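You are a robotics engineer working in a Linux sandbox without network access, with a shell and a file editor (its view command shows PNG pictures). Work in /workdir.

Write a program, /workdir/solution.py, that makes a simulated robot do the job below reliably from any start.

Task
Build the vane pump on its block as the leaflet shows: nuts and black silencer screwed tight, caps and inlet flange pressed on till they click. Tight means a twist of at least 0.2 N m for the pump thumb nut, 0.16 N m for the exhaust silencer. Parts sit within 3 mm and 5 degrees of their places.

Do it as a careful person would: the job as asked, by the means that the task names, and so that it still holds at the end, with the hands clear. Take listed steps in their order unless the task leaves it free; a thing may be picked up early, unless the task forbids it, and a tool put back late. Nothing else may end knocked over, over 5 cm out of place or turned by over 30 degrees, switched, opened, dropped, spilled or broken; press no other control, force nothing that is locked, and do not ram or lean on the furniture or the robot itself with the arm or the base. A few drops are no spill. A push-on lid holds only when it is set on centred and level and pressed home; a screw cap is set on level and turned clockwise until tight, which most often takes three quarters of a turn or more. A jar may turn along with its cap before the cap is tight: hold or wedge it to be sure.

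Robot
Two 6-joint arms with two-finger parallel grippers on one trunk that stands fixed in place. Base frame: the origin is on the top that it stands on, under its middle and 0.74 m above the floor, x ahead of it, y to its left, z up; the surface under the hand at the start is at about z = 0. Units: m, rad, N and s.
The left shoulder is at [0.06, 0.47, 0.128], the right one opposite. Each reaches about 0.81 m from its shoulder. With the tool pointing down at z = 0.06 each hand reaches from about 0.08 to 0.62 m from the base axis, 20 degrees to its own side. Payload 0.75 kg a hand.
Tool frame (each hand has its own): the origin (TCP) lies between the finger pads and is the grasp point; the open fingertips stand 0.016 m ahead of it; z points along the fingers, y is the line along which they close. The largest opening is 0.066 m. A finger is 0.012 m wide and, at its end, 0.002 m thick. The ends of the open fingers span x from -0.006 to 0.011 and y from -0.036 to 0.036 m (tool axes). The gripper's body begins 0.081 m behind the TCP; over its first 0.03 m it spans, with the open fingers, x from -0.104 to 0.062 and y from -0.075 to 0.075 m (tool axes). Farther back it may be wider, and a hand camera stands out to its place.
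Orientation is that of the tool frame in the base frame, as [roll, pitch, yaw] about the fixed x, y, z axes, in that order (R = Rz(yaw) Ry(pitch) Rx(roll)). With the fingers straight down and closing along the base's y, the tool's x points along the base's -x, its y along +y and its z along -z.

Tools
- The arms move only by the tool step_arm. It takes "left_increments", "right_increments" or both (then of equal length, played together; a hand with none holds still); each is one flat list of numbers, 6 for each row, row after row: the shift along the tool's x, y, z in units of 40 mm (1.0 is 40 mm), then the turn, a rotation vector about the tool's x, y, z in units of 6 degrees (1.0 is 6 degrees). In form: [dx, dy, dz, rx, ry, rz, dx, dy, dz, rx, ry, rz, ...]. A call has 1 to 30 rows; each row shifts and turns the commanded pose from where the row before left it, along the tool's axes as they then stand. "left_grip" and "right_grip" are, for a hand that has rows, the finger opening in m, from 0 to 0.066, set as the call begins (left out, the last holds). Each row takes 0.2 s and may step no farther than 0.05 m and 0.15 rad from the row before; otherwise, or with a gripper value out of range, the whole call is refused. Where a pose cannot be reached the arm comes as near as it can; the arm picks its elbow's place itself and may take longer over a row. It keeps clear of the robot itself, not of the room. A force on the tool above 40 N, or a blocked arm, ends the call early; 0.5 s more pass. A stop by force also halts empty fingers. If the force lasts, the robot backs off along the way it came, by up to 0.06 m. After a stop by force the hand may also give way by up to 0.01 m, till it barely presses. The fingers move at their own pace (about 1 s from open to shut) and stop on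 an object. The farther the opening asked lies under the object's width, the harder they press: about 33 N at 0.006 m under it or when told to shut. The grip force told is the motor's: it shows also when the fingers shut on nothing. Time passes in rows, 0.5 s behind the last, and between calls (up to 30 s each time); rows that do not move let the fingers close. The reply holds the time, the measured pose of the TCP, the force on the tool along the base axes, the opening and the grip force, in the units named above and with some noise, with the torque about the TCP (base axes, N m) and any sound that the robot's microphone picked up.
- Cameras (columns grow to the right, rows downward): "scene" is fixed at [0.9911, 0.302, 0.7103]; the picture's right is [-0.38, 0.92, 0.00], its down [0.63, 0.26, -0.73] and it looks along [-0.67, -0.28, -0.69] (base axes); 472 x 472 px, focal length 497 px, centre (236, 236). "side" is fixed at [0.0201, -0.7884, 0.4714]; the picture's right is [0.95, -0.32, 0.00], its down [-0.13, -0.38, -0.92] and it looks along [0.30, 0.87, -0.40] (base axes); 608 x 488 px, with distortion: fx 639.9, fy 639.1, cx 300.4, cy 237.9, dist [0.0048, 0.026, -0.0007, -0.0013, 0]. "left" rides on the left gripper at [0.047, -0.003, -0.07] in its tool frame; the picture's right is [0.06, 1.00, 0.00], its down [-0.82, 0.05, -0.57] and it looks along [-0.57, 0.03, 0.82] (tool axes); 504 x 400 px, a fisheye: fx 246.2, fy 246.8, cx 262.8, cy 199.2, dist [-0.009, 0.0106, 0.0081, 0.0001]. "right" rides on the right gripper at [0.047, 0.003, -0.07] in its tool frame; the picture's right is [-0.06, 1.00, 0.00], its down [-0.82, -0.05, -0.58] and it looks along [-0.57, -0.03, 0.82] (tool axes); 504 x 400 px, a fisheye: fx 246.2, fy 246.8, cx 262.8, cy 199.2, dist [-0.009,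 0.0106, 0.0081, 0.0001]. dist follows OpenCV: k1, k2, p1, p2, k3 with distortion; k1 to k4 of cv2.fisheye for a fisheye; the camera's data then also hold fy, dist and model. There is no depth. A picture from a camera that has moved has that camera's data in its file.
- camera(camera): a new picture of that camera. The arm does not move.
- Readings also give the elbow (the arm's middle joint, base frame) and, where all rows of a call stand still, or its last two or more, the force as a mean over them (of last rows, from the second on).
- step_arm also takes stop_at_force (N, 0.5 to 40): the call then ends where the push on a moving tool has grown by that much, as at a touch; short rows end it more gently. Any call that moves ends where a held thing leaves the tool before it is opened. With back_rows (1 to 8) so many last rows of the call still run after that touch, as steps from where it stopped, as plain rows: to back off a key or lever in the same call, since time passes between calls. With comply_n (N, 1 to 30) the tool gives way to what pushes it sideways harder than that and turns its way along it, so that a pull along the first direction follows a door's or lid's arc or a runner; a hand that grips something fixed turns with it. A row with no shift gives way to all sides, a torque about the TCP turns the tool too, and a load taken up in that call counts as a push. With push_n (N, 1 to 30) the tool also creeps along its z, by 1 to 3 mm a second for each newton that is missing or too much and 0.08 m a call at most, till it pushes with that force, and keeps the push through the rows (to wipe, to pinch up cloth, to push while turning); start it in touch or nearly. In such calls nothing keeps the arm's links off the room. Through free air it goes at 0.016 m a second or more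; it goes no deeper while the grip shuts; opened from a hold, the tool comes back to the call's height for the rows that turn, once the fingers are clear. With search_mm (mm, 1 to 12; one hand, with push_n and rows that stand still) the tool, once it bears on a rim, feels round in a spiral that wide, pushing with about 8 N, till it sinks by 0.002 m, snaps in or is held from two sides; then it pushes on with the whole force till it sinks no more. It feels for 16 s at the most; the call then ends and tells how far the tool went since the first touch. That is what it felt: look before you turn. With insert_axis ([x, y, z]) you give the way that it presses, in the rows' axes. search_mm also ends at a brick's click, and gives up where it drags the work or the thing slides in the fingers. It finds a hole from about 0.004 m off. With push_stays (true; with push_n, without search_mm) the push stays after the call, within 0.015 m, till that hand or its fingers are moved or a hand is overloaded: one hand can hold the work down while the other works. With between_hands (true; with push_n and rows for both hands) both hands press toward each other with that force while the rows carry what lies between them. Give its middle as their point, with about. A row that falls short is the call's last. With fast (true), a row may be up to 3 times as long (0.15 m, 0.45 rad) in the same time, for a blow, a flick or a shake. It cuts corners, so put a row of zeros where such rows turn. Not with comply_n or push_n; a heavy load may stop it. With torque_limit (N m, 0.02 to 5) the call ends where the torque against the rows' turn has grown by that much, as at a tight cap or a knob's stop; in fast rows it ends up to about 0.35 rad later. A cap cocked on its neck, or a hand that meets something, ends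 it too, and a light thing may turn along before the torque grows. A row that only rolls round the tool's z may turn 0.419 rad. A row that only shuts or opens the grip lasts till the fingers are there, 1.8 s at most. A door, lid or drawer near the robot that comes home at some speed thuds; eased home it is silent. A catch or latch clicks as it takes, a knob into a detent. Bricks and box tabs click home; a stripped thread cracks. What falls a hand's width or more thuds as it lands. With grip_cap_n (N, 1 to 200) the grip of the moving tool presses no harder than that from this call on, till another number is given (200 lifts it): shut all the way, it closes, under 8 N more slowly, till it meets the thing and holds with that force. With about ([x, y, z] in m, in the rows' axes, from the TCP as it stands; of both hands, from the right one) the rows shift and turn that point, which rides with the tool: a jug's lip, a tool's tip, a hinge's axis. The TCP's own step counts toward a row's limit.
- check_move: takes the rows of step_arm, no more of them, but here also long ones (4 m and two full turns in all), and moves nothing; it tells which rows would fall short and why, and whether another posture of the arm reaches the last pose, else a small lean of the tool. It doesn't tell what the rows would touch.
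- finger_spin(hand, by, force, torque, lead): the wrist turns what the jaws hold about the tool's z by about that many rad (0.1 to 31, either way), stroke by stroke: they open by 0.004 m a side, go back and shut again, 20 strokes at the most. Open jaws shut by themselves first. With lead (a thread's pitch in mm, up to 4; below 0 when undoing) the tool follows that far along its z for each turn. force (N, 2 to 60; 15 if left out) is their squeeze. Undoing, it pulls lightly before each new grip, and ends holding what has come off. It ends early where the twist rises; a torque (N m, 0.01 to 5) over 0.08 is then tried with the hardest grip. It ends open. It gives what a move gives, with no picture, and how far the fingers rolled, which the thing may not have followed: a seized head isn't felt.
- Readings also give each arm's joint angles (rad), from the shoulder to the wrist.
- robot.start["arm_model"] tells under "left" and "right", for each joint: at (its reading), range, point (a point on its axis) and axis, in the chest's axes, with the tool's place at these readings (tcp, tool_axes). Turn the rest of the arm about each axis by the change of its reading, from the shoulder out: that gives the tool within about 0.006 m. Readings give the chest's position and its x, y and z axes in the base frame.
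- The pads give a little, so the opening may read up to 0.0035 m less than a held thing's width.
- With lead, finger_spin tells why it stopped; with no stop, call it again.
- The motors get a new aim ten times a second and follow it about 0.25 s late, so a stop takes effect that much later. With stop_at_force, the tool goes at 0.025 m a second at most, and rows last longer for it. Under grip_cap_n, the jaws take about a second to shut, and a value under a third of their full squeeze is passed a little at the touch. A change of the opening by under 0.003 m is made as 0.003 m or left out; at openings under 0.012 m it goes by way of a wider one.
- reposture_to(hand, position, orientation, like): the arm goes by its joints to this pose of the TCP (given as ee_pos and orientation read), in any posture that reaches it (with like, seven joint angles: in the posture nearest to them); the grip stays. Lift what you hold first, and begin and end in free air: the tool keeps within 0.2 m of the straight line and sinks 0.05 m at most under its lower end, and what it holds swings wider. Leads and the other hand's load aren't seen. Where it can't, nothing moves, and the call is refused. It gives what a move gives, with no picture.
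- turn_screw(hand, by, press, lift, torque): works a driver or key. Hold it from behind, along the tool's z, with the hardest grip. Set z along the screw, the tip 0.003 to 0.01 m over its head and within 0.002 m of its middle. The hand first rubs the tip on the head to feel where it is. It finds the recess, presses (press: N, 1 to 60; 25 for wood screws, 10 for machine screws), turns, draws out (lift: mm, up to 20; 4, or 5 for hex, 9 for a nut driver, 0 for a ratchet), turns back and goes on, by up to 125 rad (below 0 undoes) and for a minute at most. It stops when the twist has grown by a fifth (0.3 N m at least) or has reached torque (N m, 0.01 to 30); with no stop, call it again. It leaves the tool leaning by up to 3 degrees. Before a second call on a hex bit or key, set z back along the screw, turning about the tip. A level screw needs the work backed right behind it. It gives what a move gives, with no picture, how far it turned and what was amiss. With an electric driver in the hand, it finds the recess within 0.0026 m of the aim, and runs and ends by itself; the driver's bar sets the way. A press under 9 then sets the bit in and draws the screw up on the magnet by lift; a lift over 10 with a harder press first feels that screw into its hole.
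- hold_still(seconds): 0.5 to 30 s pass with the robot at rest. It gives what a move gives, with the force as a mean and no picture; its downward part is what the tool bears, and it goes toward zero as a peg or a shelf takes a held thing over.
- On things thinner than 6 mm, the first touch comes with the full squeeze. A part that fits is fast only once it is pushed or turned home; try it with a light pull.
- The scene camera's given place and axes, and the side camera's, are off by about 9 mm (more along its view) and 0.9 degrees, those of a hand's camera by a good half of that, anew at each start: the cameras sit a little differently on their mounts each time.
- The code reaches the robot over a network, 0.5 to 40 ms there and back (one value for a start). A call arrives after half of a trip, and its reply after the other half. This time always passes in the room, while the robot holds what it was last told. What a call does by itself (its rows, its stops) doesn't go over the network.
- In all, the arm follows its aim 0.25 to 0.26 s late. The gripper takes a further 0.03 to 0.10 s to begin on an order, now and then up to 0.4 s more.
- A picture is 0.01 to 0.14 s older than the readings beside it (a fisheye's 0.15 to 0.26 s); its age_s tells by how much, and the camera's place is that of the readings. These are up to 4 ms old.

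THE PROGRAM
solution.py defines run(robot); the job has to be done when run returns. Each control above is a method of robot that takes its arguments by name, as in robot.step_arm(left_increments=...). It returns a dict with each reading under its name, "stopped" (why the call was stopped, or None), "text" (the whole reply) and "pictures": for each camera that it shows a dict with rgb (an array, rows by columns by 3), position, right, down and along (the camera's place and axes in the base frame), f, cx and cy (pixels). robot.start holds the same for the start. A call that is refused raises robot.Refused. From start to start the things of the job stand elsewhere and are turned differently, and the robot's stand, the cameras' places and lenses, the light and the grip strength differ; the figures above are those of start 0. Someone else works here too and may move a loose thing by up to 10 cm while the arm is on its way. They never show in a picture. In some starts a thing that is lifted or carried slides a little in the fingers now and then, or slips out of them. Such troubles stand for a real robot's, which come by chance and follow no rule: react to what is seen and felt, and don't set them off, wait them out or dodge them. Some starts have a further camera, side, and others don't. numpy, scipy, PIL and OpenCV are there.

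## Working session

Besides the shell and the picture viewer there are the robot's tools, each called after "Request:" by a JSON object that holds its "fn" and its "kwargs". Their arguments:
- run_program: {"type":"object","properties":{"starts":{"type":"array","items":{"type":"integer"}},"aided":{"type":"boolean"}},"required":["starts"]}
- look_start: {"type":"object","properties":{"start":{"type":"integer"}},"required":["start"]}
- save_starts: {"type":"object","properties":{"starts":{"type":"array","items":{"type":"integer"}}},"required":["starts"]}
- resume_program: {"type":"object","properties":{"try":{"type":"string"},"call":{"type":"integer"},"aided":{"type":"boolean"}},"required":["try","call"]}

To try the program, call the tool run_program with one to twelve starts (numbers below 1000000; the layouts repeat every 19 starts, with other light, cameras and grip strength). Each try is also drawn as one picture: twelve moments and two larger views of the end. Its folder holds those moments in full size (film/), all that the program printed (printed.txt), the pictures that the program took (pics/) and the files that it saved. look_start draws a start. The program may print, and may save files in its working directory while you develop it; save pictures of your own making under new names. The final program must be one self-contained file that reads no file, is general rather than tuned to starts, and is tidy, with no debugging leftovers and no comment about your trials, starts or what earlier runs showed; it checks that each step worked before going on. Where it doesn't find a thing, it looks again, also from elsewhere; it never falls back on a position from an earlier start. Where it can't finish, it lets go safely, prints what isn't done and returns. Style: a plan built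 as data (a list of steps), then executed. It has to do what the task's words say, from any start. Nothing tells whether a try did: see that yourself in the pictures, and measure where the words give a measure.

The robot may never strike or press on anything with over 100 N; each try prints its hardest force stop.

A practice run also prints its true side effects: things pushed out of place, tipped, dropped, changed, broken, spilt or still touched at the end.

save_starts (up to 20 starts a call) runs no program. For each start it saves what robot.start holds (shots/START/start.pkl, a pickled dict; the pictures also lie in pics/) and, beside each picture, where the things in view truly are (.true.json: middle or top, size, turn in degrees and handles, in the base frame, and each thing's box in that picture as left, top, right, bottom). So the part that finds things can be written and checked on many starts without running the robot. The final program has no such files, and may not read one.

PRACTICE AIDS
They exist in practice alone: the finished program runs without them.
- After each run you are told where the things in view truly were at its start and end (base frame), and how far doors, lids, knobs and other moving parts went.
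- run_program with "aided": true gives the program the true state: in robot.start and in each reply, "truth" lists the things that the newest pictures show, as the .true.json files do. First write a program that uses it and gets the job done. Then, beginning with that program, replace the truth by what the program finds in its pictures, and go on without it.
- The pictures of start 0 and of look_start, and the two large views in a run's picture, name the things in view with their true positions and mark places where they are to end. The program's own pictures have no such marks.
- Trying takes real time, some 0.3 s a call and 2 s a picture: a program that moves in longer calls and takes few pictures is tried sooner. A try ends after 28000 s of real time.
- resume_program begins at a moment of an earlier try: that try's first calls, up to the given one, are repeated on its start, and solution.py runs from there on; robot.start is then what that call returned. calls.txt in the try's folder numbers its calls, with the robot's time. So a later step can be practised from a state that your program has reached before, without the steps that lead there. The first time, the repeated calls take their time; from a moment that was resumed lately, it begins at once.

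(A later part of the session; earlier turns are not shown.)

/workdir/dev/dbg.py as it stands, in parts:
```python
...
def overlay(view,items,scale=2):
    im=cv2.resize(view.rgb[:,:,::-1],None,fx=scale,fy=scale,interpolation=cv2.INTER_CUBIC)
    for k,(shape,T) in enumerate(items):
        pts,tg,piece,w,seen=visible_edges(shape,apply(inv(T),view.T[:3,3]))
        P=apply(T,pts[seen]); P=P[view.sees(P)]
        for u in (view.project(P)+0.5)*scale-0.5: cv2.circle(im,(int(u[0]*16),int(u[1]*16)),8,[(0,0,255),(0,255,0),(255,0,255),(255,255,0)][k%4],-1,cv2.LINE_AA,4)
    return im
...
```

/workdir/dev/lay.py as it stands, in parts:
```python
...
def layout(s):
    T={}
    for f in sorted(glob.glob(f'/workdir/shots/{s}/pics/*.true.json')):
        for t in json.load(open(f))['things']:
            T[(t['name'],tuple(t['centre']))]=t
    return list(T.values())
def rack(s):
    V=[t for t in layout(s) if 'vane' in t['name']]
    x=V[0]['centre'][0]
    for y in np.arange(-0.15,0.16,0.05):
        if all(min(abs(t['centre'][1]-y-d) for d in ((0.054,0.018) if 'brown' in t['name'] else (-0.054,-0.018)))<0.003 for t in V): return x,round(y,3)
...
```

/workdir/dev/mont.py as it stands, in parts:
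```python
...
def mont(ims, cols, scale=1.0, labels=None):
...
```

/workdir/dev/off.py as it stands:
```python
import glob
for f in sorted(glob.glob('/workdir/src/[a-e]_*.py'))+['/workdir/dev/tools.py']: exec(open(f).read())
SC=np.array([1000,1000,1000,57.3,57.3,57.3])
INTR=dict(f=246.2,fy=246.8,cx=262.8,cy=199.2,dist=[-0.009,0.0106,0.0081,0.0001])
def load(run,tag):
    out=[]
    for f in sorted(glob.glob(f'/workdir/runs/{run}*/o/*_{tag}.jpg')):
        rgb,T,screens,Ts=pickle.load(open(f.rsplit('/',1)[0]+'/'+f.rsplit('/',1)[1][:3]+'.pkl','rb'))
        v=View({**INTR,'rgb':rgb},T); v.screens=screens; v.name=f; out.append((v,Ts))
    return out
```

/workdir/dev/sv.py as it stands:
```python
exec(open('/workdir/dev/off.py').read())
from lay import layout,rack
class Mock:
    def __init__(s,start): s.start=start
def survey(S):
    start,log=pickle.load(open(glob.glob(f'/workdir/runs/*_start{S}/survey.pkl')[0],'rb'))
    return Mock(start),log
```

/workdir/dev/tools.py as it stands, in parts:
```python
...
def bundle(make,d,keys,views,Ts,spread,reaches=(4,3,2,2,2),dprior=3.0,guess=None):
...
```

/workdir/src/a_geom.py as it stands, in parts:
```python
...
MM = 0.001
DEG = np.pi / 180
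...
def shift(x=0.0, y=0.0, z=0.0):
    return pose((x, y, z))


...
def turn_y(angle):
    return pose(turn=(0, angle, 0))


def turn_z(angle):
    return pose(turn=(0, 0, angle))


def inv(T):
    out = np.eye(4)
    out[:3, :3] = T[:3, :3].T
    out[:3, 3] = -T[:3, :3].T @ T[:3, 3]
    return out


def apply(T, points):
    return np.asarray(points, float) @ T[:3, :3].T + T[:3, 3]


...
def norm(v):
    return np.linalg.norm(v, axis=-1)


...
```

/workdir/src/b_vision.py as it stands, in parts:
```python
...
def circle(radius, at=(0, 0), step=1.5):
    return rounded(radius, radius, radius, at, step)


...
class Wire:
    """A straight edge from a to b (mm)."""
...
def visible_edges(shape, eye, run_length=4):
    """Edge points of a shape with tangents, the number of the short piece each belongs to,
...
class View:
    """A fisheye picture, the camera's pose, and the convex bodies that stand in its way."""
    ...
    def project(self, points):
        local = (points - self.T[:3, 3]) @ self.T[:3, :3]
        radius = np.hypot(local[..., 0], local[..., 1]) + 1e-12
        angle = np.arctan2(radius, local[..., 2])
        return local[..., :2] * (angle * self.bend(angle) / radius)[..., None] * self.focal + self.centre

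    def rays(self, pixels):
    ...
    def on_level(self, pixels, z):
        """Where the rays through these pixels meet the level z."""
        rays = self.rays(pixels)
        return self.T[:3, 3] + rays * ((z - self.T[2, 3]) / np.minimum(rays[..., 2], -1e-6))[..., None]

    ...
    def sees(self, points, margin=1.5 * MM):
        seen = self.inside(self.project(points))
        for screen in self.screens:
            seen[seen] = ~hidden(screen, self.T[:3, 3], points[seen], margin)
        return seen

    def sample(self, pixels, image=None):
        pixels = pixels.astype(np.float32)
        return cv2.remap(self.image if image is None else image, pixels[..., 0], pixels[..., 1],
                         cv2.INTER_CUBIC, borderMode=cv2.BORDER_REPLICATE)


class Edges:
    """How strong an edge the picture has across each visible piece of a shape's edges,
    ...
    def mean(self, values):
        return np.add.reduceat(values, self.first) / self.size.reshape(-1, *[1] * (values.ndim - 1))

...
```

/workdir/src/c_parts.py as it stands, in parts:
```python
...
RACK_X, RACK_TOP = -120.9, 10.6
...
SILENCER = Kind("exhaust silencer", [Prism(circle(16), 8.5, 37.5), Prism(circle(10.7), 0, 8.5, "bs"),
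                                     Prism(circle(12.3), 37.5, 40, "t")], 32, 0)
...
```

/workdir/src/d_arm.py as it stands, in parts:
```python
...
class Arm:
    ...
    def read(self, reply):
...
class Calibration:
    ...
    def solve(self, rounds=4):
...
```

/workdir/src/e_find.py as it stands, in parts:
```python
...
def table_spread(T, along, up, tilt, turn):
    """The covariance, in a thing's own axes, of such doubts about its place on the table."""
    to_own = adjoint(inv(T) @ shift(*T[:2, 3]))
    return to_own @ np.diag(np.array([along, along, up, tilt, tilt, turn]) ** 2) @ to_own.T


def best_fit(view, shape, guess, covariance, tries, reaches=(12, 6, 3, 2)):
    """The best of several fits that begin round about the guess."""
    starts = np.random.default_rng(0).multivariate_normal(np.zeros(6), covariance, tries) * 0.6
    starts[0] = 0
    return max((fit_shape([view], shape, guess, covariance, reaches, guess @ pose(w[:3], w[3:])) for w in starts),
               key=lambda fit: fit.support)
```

```bash
cd /workdir; export OMP_NUM_THREADS=1 OPENBLAS_NUM_THREADS=1; (python3 dev/sv2.py 110 111 112 113 114 > /tmp/a.txt 2>&1 & python3 dev/sv2.py 115 116 117 118 > /tmp/b.txt 2>&1; wait); sed 's/np.float64//g; s/[()]//g' /tmp/a.txt /tmp/b.txt | cut -c1-75 | grep '\['
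cat >> dev/sv.py <<'E'
def cached(S):
    B,L=pickle.load(open(f'/workdir/dev/sv_{S}.pkl','rb')); V=[]
    for rgb,T,sc,fo,ce,di in L:
        v=View(dict(rgb=rgb,f=fo[0],fy=fo[1],cx=ce[0],cy=ce[1],dist=di),T); v.screens=sc; V.append(v)
    return B,V
def kinds(): return {k.name:k for k in globals().values() if isinstance(k,Kind)}
def true_parts(S):
    out=[]
    for t in layout(S%19):
        k=kinds()[t['name']]; c=t['centre']
        if 'vane' in k.name: continue
        if k is SILENCER: T=shift(*c)@turn_z(t['yaw']*DEG)@turn_y(-np.pi/2)@shift(z=-0.02)
        else: T=shift(c[0],c[1])@turn_z((t['yaw']+90)*DEG)
        out.append((k,T))
    return out
E
cat > dev/sv3.py <<'E'
exec(open('/workdir/dev/sv.py').read())
B,V=cached(109); ims=[]
for S,i in [(109,4),(109,5),(109,6),(109,7),(104,15),(104,16),(100,7),(100,2),(109,2)]:
    B,V=cached(S); v=V[i]; im=cv2.resize(v.rgb[:,:,::-1],None,fx=1.2,fy=1.2)
    for c,r in [((0,0),0.04),((0.06,0.47),0.1),((0.06,-0.47),0.1)]:
        a=np.linspace(0,6.28,40); P=np.c_[c[0]+r*np.cos(a),c[1]+r*np.sin(a),0*a]; P=np.r_[P,[[c[0],c[1],z] for z in np.arange(0,0.4,0.02)]]
        for u in v.project(P[v.sees(P)])*1.2: cv2.circle(im,(int(u[0]),int(u[1])),1,(0,0,255),-1)
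    ims.append(im)
cv2.imwrite('v/a.png',mont(ims,3,1))
E
python3 dev/sv3.py
```

```text
110 11 15 [-0.274  0.481  0.     0.     0.     0.498] [0.85, 0.0, 0.73, 0.7
111 10 15 [ 6.034 -0.711  0.     0.     0.    -0.485] [0.79, 0.0, 0.64, 0.6
112 12 15 [ 4.472 -0.174  0.     0.     0.     0.393] [0.72, 0.0, 0.61, 0.6
113 9 14 [3.643 1.824 0.    0.    0.    0.577] [0.73, 0.0, 0.68, 0.69, 0.73
114 11 15 [ 4.637 -0.33   0.     0.     0.    -0.159] [0.75, 0.0, 0.69, 0.7
115 10 16 [-4.203  1.746  0.     0.     0.     0.285] [0.71, 0.0, 0.69, 0.6
116 11 16 [5.011 1.511 0.    0.    0.    0.165] [0.75, 0.0, 0.65, 0.71, 0.6
117 9 14 [ 2.194 -2.616  0.     0.     0.    -0.109] [0.56, 0.0, 0.61, 0.63
118 10 15 [-2.868  3.688  0.     0.     0.     0.943] [0.65, 0.0, 0.65, 0.6
```

View /workdir/v/a.png

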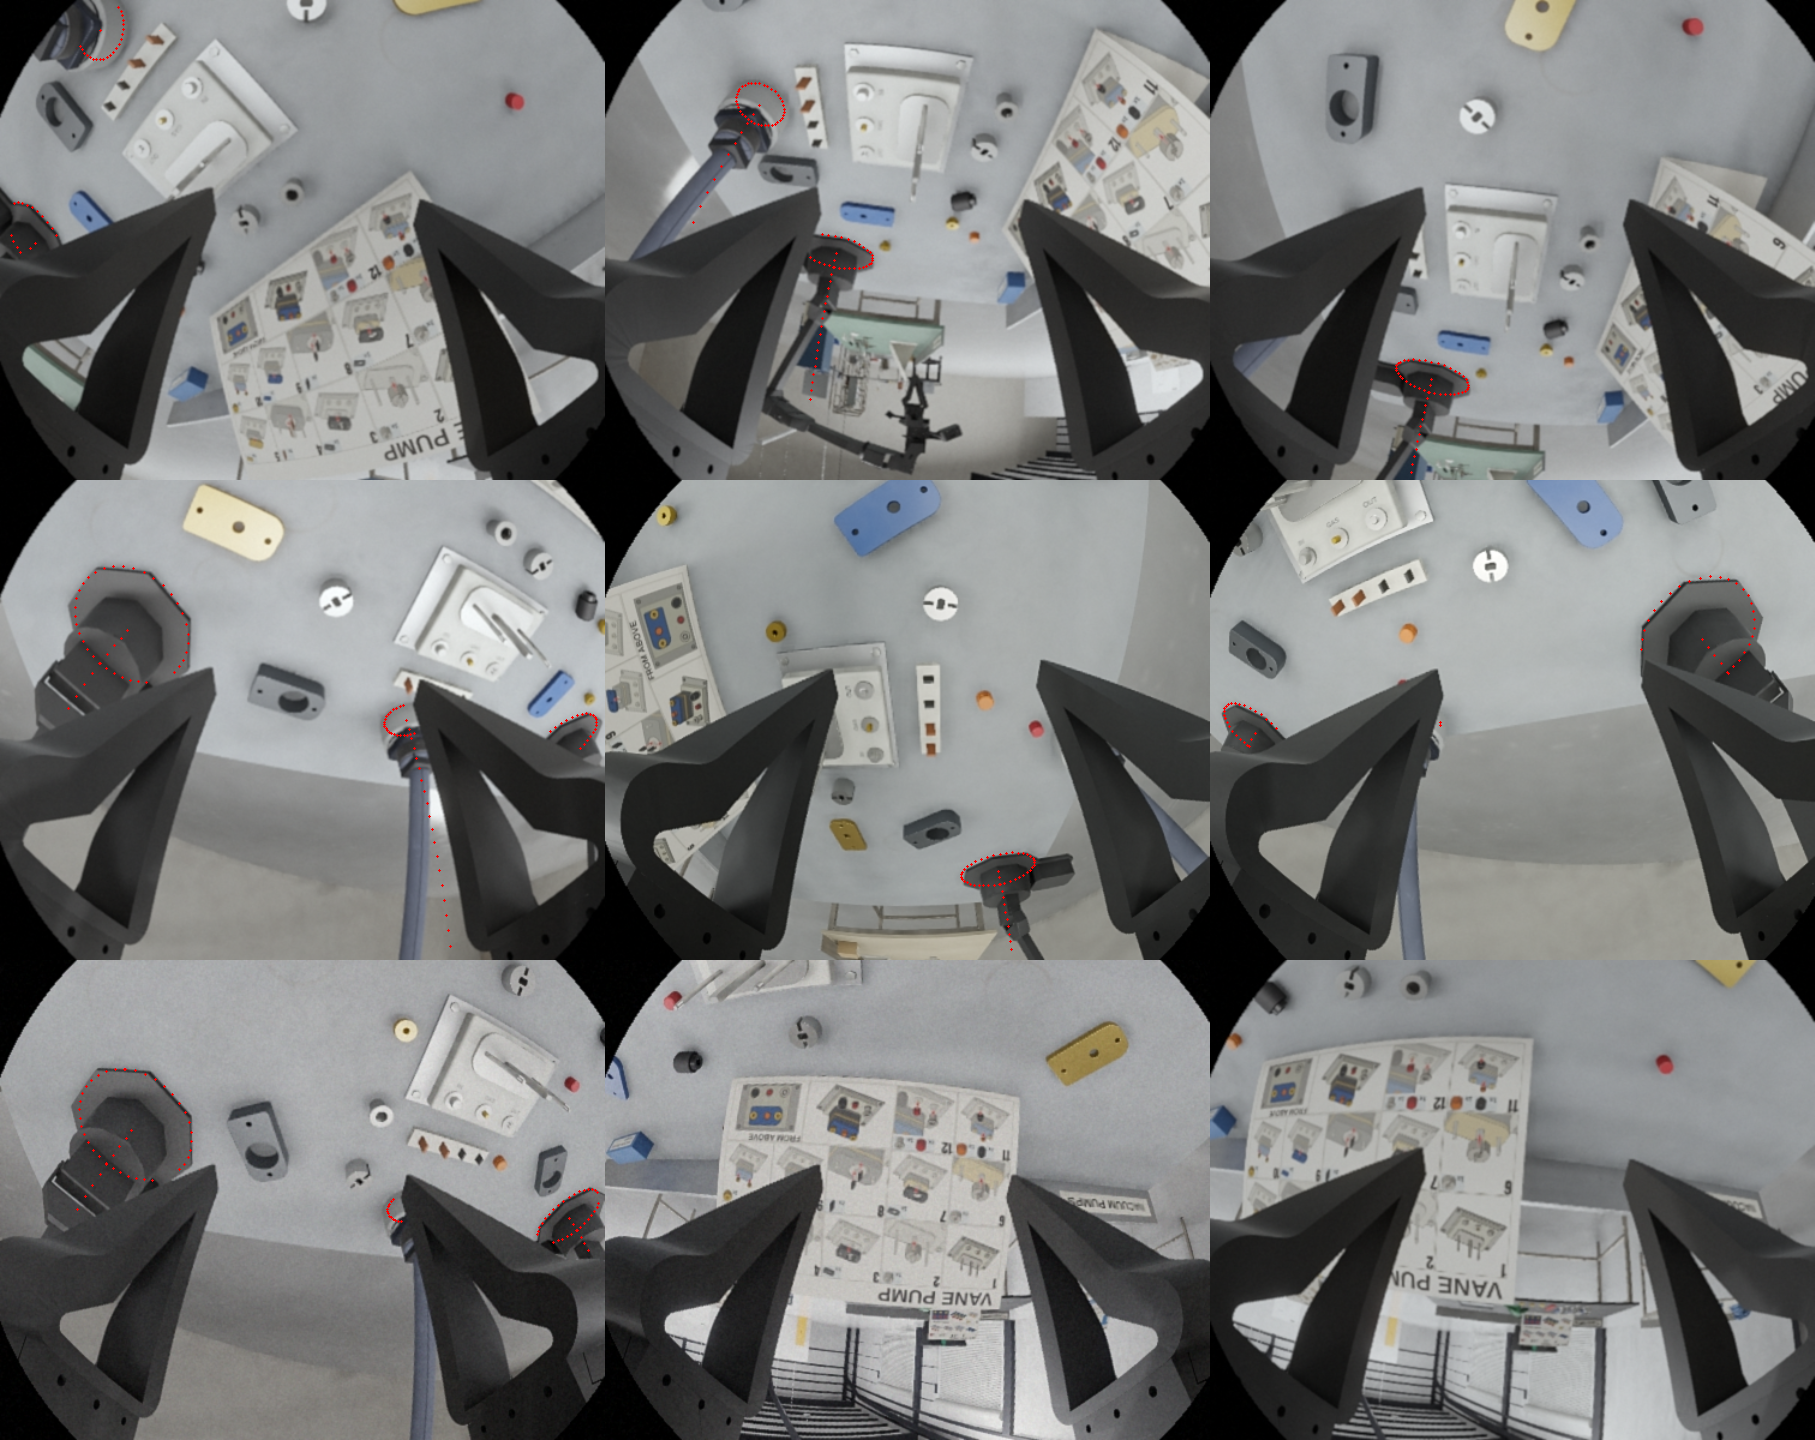

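```bash
cd /workdir; cat > dev/sv4.py <<'E'
exec(open('/workdir/dev/sv.py').read())
def tri(obs):
    A=np.zeros((3,3));b=np.zeros(3)
    for S,i,u in obs:
        B,V=cached(S); v=V[i]; d=v.rays(np.array(u)/1.2)@B[:3,:3]; o=apply(inv(B),v.T[:3,3]); M=np.eye(3)-np.outer(d,d); A+=M;b+=M@o
    return np.linalg.solve(A,b)
print('bottom +y',tri([(109,4,(412,172)),(109,2,(322,77)),(100,2,(413,137)),(109,5,(491,30))]))
print('bottom -y',tri([(109,4,(211,322)),(109,2,(58,98)),(100,2,(127,118)),(109,5,(398,228))]))
print('top +y',tri([(109,2,(306,339)),(100,2,(398,350))]))
B,V=cached(109); v=V[5]
for u in [(113,170),(15,262),(135,150),(150,125),(160,103),(118,110),(155,160),(85,170),(118,192)]:
    d=v.rays(np.array(u)/1.2); o=v.T[:3,3]; print(u,o-d*o[1]/d[1])
for S,i,u in [(109,6,(445,158)),(109,6,(556,178)),(109,2,(70,170))]:
    B,V=cached(S); print(apply(inv(B),V[i].on_level(np.array(u)/1.2,0)))
ims=[]
for S,i in [(109,5),(109,14),(109,7),(109,16),(104,5),(104,14),(113,5),(113,14)]:
    B,V=cached(S); v=V[i]; im=cv2.resize(v.rgb[:,:,::-1],None,fx=3,fy=3,interpolation=cv2.INTER_CUBIC)
    for z,r,x in [(0,.045,0),(.03,.045,0),(.06,.04,0),(.09,.04,0),(.12,.04,0),(.15,.025,-.01),(.25,.025,-.03)]:
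        a=np.linspace(0,6.28,50); P=np.c_[x+r*np.cos(a),r*np.sin(a),0*a+z]
        for u in v.project(P)*3: cv2.circle(im,(int(u[0]),int(u[1])),1,(0,0,255),-1)
    c=np.clip(v.project(np.array([0,0,0.1]))*3-200,0,[1512-400,1200-400]).astype(int); ims.append(im[c[1]:c[1]+400,c[0]:c[0]+400].copy())
cv2.imwrite('v/a.png',mont(ims,4,1))
E
python3 dev/sv4.py
```

```text
bottom +y [0.085 0.198 0.198]
bottom -y [0.109 0.002 0.172]
top +y [-0.051  0.164  0.324]
(113, 170) [-0.003 -0.     0.126]
(15, 262) [-0.095  0.     0.265]
(135, 150) [0.014 0.    0.092]
(150, 125) [0.014 0.    0.044]
(160, 103) [ 0.006  0.    -0.006]
(118, 110) [-0.064  0.     0.008]
(155, 160) [0.052 0.    0.107]
(85, 170) [-0.05  -0.     0.128]
(118, 192) [0.022 0.    0.157]
[0.189 0.173 0.   ]
[ 0.389  0.189 -0.   ]
[ 0.402 -0.321  0.   ]
```

View /workdir/v/a.png

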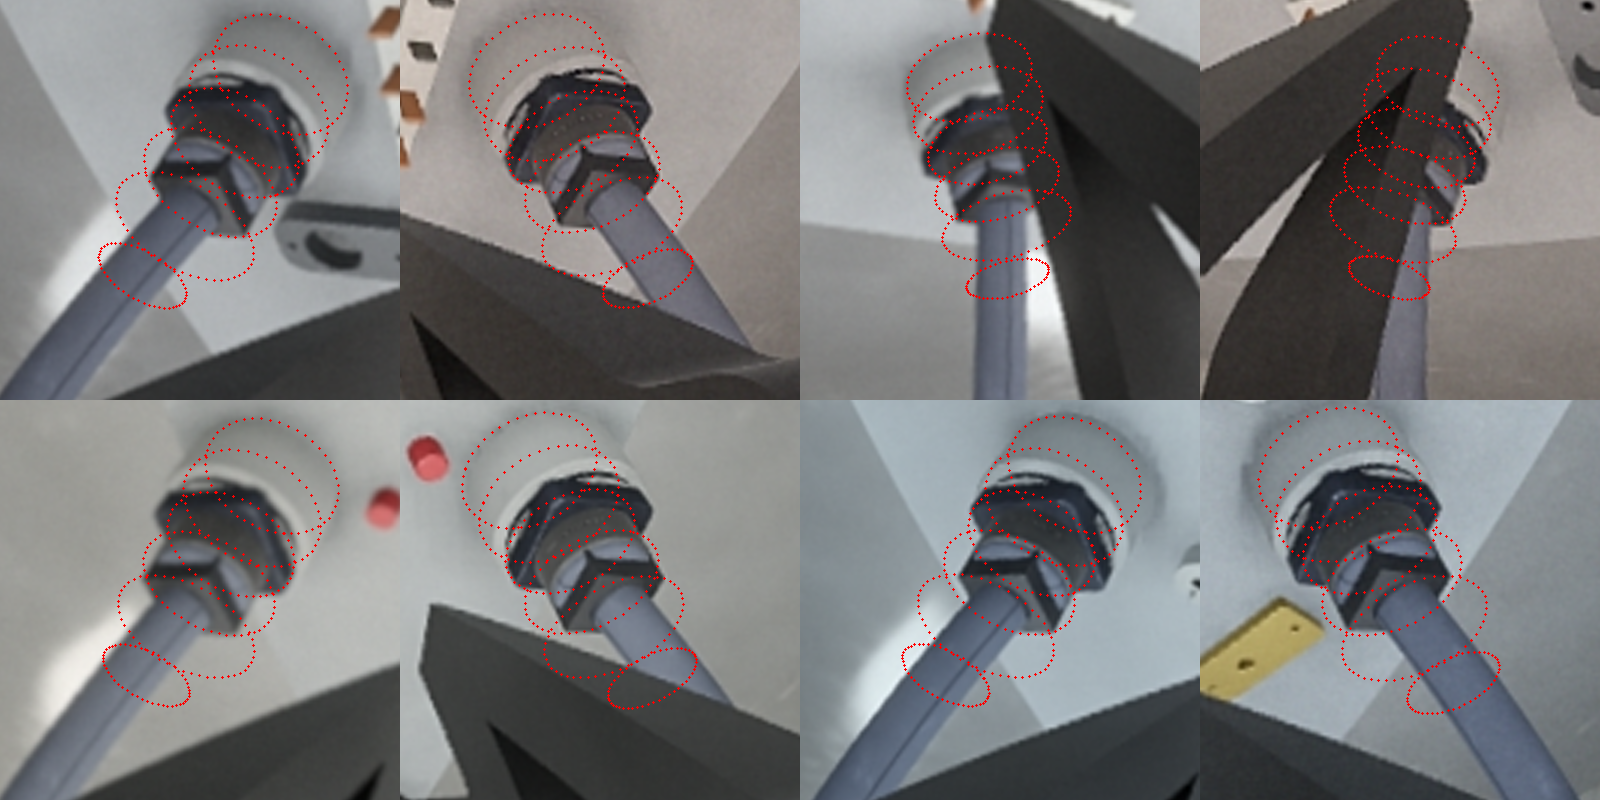

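```bash
cd /workdir; cat > dev/sv5.py <<'E'
exec(open('/workdir/dev/sv.py').read())
for S,i,u in [(109,4,(412,172)),(109,2,(322,77)),(100,2,(413,137)),(109,5,(491,30)),(109,4,(211,322)),(109,2,(58,98)),(100,2,(127,118)),(109,5,(398,228))]:
    B,V=cached(S); print(S,i,apply(inv(B),V[i].on_level(np.array(u)/1.2,0)))
B,V=cached(100); v=V[2]; d=v.rays(np.array((398,350))/1.2); o=v.T[:3,3]; print(apply(inv(B),o+d*(B[1,3]+0.175-o[1])/d[1]))
def tint(v,shape,T):
    pts,_,_,_,seen=visible_edges(shape,apply(inv(T),v.T[:3,3])); P=apply(T,pts[seen]); P=P[v.sees(P)]
    m=np.zeros(v.rgb.shape[:2],np.uint8); cv2.fillConvexPoly(m,cv2.convexHull(v.project(P).round().astype(np.int32)),1)
    inner=cv2.erode(m,np.ones((3,3),np.uint8))>0; ring=cv2.dilate(m,np.ones((21,21),np.uint8))>cv2.dilate(m,np.ones((7,7),np.uint8))
    if not inner.any(): return np.zeros(3)
    c=np.log(np.median(v.image[inner],0)+10)-np.log(np.median(v.image[ring],0)+10); return np.array([c[0]-c[1],c[2]-c[1],c.mean()])
R={}
for S in range(100,119):
    B,V=cached(S); rx,ry=rack(S%19); W=B@inv(shift(rx-RACK_X*MM,ry))
    for k,T in true_parts(S):
        T=W@T; n=0
        for v in V:
            e=Edges(v,k.shape,T,1); d=norm(v.T[:3,3]-T[:3,3])
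            if e.share<0.8 or d>0.55: continue
            f=best_fit(v,k.shape,T,table_spread(T,.003,.001,.01,.03),1,(5,3,2)); n+=1
            R.setdefault(k.name,[]).append([f.score,f.support,*tint(v,k.shape,f.T),norm(f.T[:2,3]-T[:2,3])*1000])
        if n<2: print(S,k.name,'seen',n,T[:2,3])
for k,r in R.items():
    r=np.array(r); print(f'{k:18s}',len(r),*[np.percentile(r[:,j],[2,50,98]).round(2) for j in range(6)])
E
OMP_NUM_THREADS=1 python3 dev/sv5.py
```

```text
109 4 [0.201 0.18  0.   ]
109 2 [0.195 0.177 0.   ]
100 2 [0.222 0.313 0.   ]
109 5 [0.199 0.175 0.   ]
109 4 [ 0.236 -0.258  0.   ]
109 2 [ 0.222 -0.234  0.   ]
100 2 [ 0.205 -0.114  0.   ]
109 5 [ 0.225 -0.245  0.   ]
[-0.024  0.175  0.315]
107 tall stator seen 1 [0.151 0.323]
113 short stator seen 1 [ 0.119 -0.277]
115 tall stator seen 1 [0.147 0.326]
tall rotor         116 [0.57 0.77 0.91] [16.22 25.82 37.3 ] [-0.    0.01  0.02] [-0.03 -0.02  0.  ] [-0.43 -0.15  0.31] [0.23 0.79 1.83]
tall stator        72 [0.53 0.78 0.9 ] [33.64 46.2  66.7 ] [-0.02 -0.01 -0.  ] [-0.    0.01  0.03] [-0.7  -0.17 -0.  ] [0.16 1.18 2.62]
dividing plate     86 [0.74 0.85 0.92] [27.42 44.87 52.99] [0.04 0.11 0.16] [-0.55 -0.44 -0.14] [-0.38 -0.06  0.19] [0.12 0.91 2.11]
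short rotor        126 [0.66 0.78 0.9 ] [17.92 27.04 35.55] [-0.02  0.01  0.03] [-0.04 -0.02  0.02] [-0.31 -0.04  0.32] [0.22 0.86 2.33]
short stator       87 [0.56 0.77 0.88] [30.58 46.51 59.85] [-0.01 -0.    0.  ] [-0.01  0.01  0.02] [-0.5  -0.27 -0.05] [0.17 0.97 2.5 ]
end plate          88 [0.73 0.85 0.91] [28.31 43.11 54.74] [-0.29 -0.19 -0.09] [0.17 0.25 0.33] [-0.3  -0.2  -0.06] [0.23 1.05 2.7 ]
pump thumb nut     266 [0.57 0.77 0.86] [ 8.23 11.65 15.12] [0.05 0.17 0.23] [-0.9  -0.76 -0.2 ] [-0.76 -0.43  0.16] [0.15 0.86 2.44]
shaft cap          139 [0.64 0.72 0.79] [ 9.12 12.46 15.82] [0.23 0.33 0.4 ] [-0.71 -0.43 -0.25] [-0.42 -0.26 -0.06] [0.14 0.9  2.61]
inlet flange       140 [0.47 0.68 0.85] [ 9.18 15.35 21.98] [0.   0.01 0.02] [-0.04 -0.02 -0.01] [-0.36 -0.16  0.25] [0.14 0.99 2.31]
ballast cap        129 [0.62 0.72 0.8 ] [ 7.39 10.69 13.31] [0.33 0.59 0.78] [-0.02  0.01  0.03] [-0.69 -0.4  -0.17] [0.18 0.87 2.2 ]
exhaust silencer   145 [0.47 0.74 0.85] [ 9.57 15.5  21.09] [-0.    0.02  0.03] [-0.02 -0.    0.02] [-1.   -0.78 -0.43] [0.21 0.93 7.08]
```

```bash
cd /workdir; python3 - <<'E'
import sys; sys.path.insert(0,'dev')
from lay import *
import json,glob
d=json.load(open('shots/0/pics/000_side.true.json')); print(d.keys())
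for s in range(19):
    x,y=rack(s); x+=0.121
    o=[(t['name'],np.round(np.array(t['centre'])-[x,y,0],3).tolist(),t['size'],t['yaw'],t['tilt']) for t in layout(s) if t['name'].split()[-1] not in 'rotor stator plate vane nut cap flange silencer'.split()]
    far=[(t['name'],np.round(np.array(t['centre'])-[x,y,0],2).tolist()[:2]) for t in layout(s) if t['centre'][0]-x>0.14 and t['name'].split()[-1] in 'rotor stator plate vane nut cap flange silencer'.split()]
    print(s,o,far)
E
cat > dev/sv6.py <<'E'
exec(open('/workdir/dev/sv.py').read())
ims=[]
for S in range(100,119):
    B,V=cached(S); g=np.stack(np.meshgrid(np.arange(-0.1,0.5,0.002),np.arange(-0.65,0.65,0.003),indexing='ij'),-1); P=apply(B,np.dstack([g,0*g[...,0]]))
    st=[]
    for v in [V[i] for i in (0,1,2,3,4,5,9,10,11,12,13,14)]:
        im=v.sample(v.project(P)); im[~v.sees(P.reshape(-1,3)).reshape(P.shape[:2])]=np.nan; st.append(im)
    im=np.nan_to_num(np.nanmedian(st,0)).clip(0,255).astype(np.uint8)[:,:,::-1].copy()
    for x in (0.2,0.4): im[int((x+.1)/.002),::4]=(0,0,255)
    for y in (-0.4,-0.2,0,0.2,0.4): im[::4,int((y+.65)/.003)]=(0,0,255)
    ims.append(im)
cv2.imwrite('v/a.png',mont(ims,4,1,[str(s%19) for s in range(100,119)]))
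E
python3 dev/sv6.py 2>/dev/null
```

```text
dict_keys(['time_s', 'things'])
0 [] [('ballast cap', [0.28, 0.2]), ('exhaust silencer', [0.16, -0.12])]
1 [] [('inlet flange', [0.15, 0.06]), ('exhaust silencer', [0.15, -0.13])]
2 [] [('ballast cap', [0.17, 0.28])]
3 [] [('inlet flange', [0.24, 0.27])]
4 [] [('dividing plate', [0.19, 0.33]), ('end plate', [0.2, -0.32])]
5 [] [('end plate', [0.15, -0.38]), ('pump thumb nut', [0.3, -0.16]), ('exhaust silencer', [0.15, -0.17])]
6 [] [('tall rotor', [0.19, 0.25]), ('inlet flange', [0.16, 0.12])]
7 [] []
8 [] [('pump thumb nut', [0.15, -0.05]), ('pump thumb nut', [0.14, -0.2]), ('exhaust silencer', [0.14, 0.17])]
9 [] [('pump thumb nut', [0.2, -0.32]), ('exhaust silencer', [0.14, 0.02])]
10 [] [('tall rotor', [0.21, 0.38])]
11 [] [('short rotor', [0.16, -0.09])]
12 [] [('dividing plate', [0.22, 0.36]), ('short stator', [0.16, -0.33])]
13 [] [('short stator', [0.17, -0.3]), ('pump thumb nut', [0.16, -0.14])]
14 [] [('shaft cap', [0.17, -0.28]), ('ballast cap', [0.19, 0.34])]
15 [] []
16 [] []
17 [] [('pump thumb nut', [0.14, 0.07]), ('shaft cap', [0.23, -0.26]), ('exhaust silencer', [0.16, -0.08])]
18 [] [('pump thumb nut', [0.15, -0.09])]
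```

View /workdir/v/a.png

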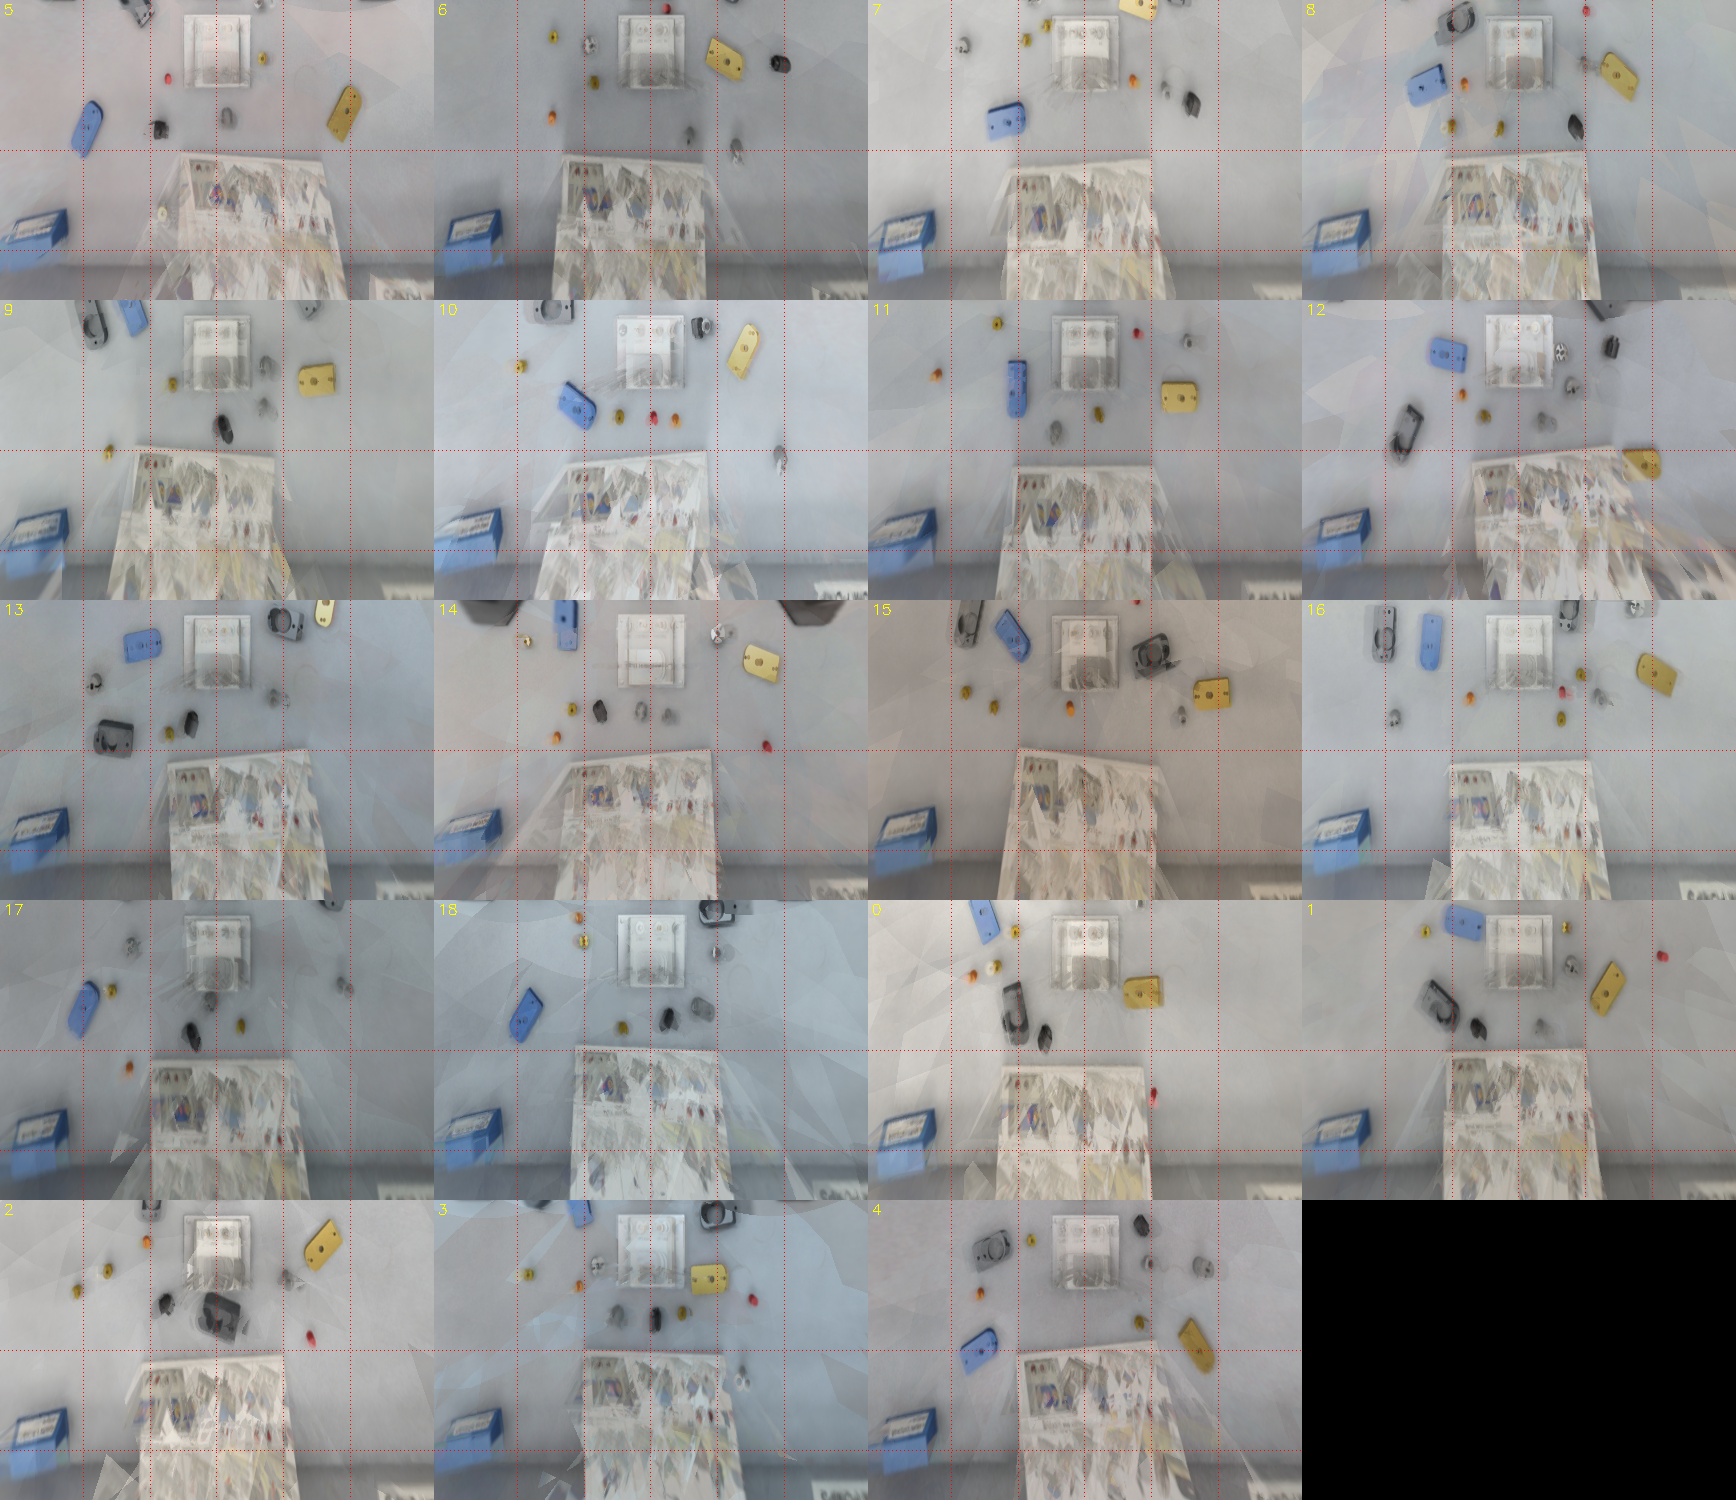

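```bash
cd /workdir; cat > dev/sv7.py <<'E'
exec(open('/workdir/dev/sv.py').read())
from scipy.optimize import minimize
def make(w,d,h,z0=0): return [Wire((0,-w,z0),(0,w,z0),80),Wire((0,w,z0),(d,w,h),60),Wire((0,-w,z0),(d,-w,h),60),Wire((d,-w,h),(d,w,h),80)]
B,V=cached(109); V=[V[i] for i in (1,2,3,4,5,6,10,11,12,13,14,15)]
T=B@shift(0.213,-0.0345)@turn_z(np.arctan2(0.03,0.423))
def sc(shape,T,r=3):
    return sum((e.weight*np.minimum(e.strength.max(1),0.08)).sum() for e in (Edges(v,shape,T,r) for v in V) if e.count)
r=[(sc(make(213,a*400*0+np.sin(a)*300,np.cos(a)*300)[1:3],T),a/DEG) for a in np.arange(15,60,2)*DEG]; a=max(r)[1]*DEG; print(max(r))
r=[(sc(make(213,np.sin(a)*l,np.cos(a)*l)[3:],T),l) for l in range(250,420,4)]; l=max(r)[1]; print(max(r))
d=dict(w=213,d=np.sin(a)*l,h=np.cos(a)*l,z0=2)
d,Ts=bundle(lambda d:make(**d),d,list(d),V,[T]*len(V),[.002,.002,.001,.003,.003,.005],reaches=(6,4,3,2,2),dprior=10)
cv2.imwrite('v/a.png',mont([overlay(v,[(make(**d),T)],1) for v,T in zip(V,Ts)],4,0.8))
E
python3 dev/sv7.py
```

```text
(np.float64(8.43448822264234), np.float64(27.0))
(np.float64(2.25836479439063), 274)
w=213.20(0.50) d=133.14(1.19) h=241.05(0.58) z0=-0.20(0.91)
scores [0.71 0.8  0.72 0.6  0.74 0.7  0.51 0.72 0.67 0.74 0.84 0.63]
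```

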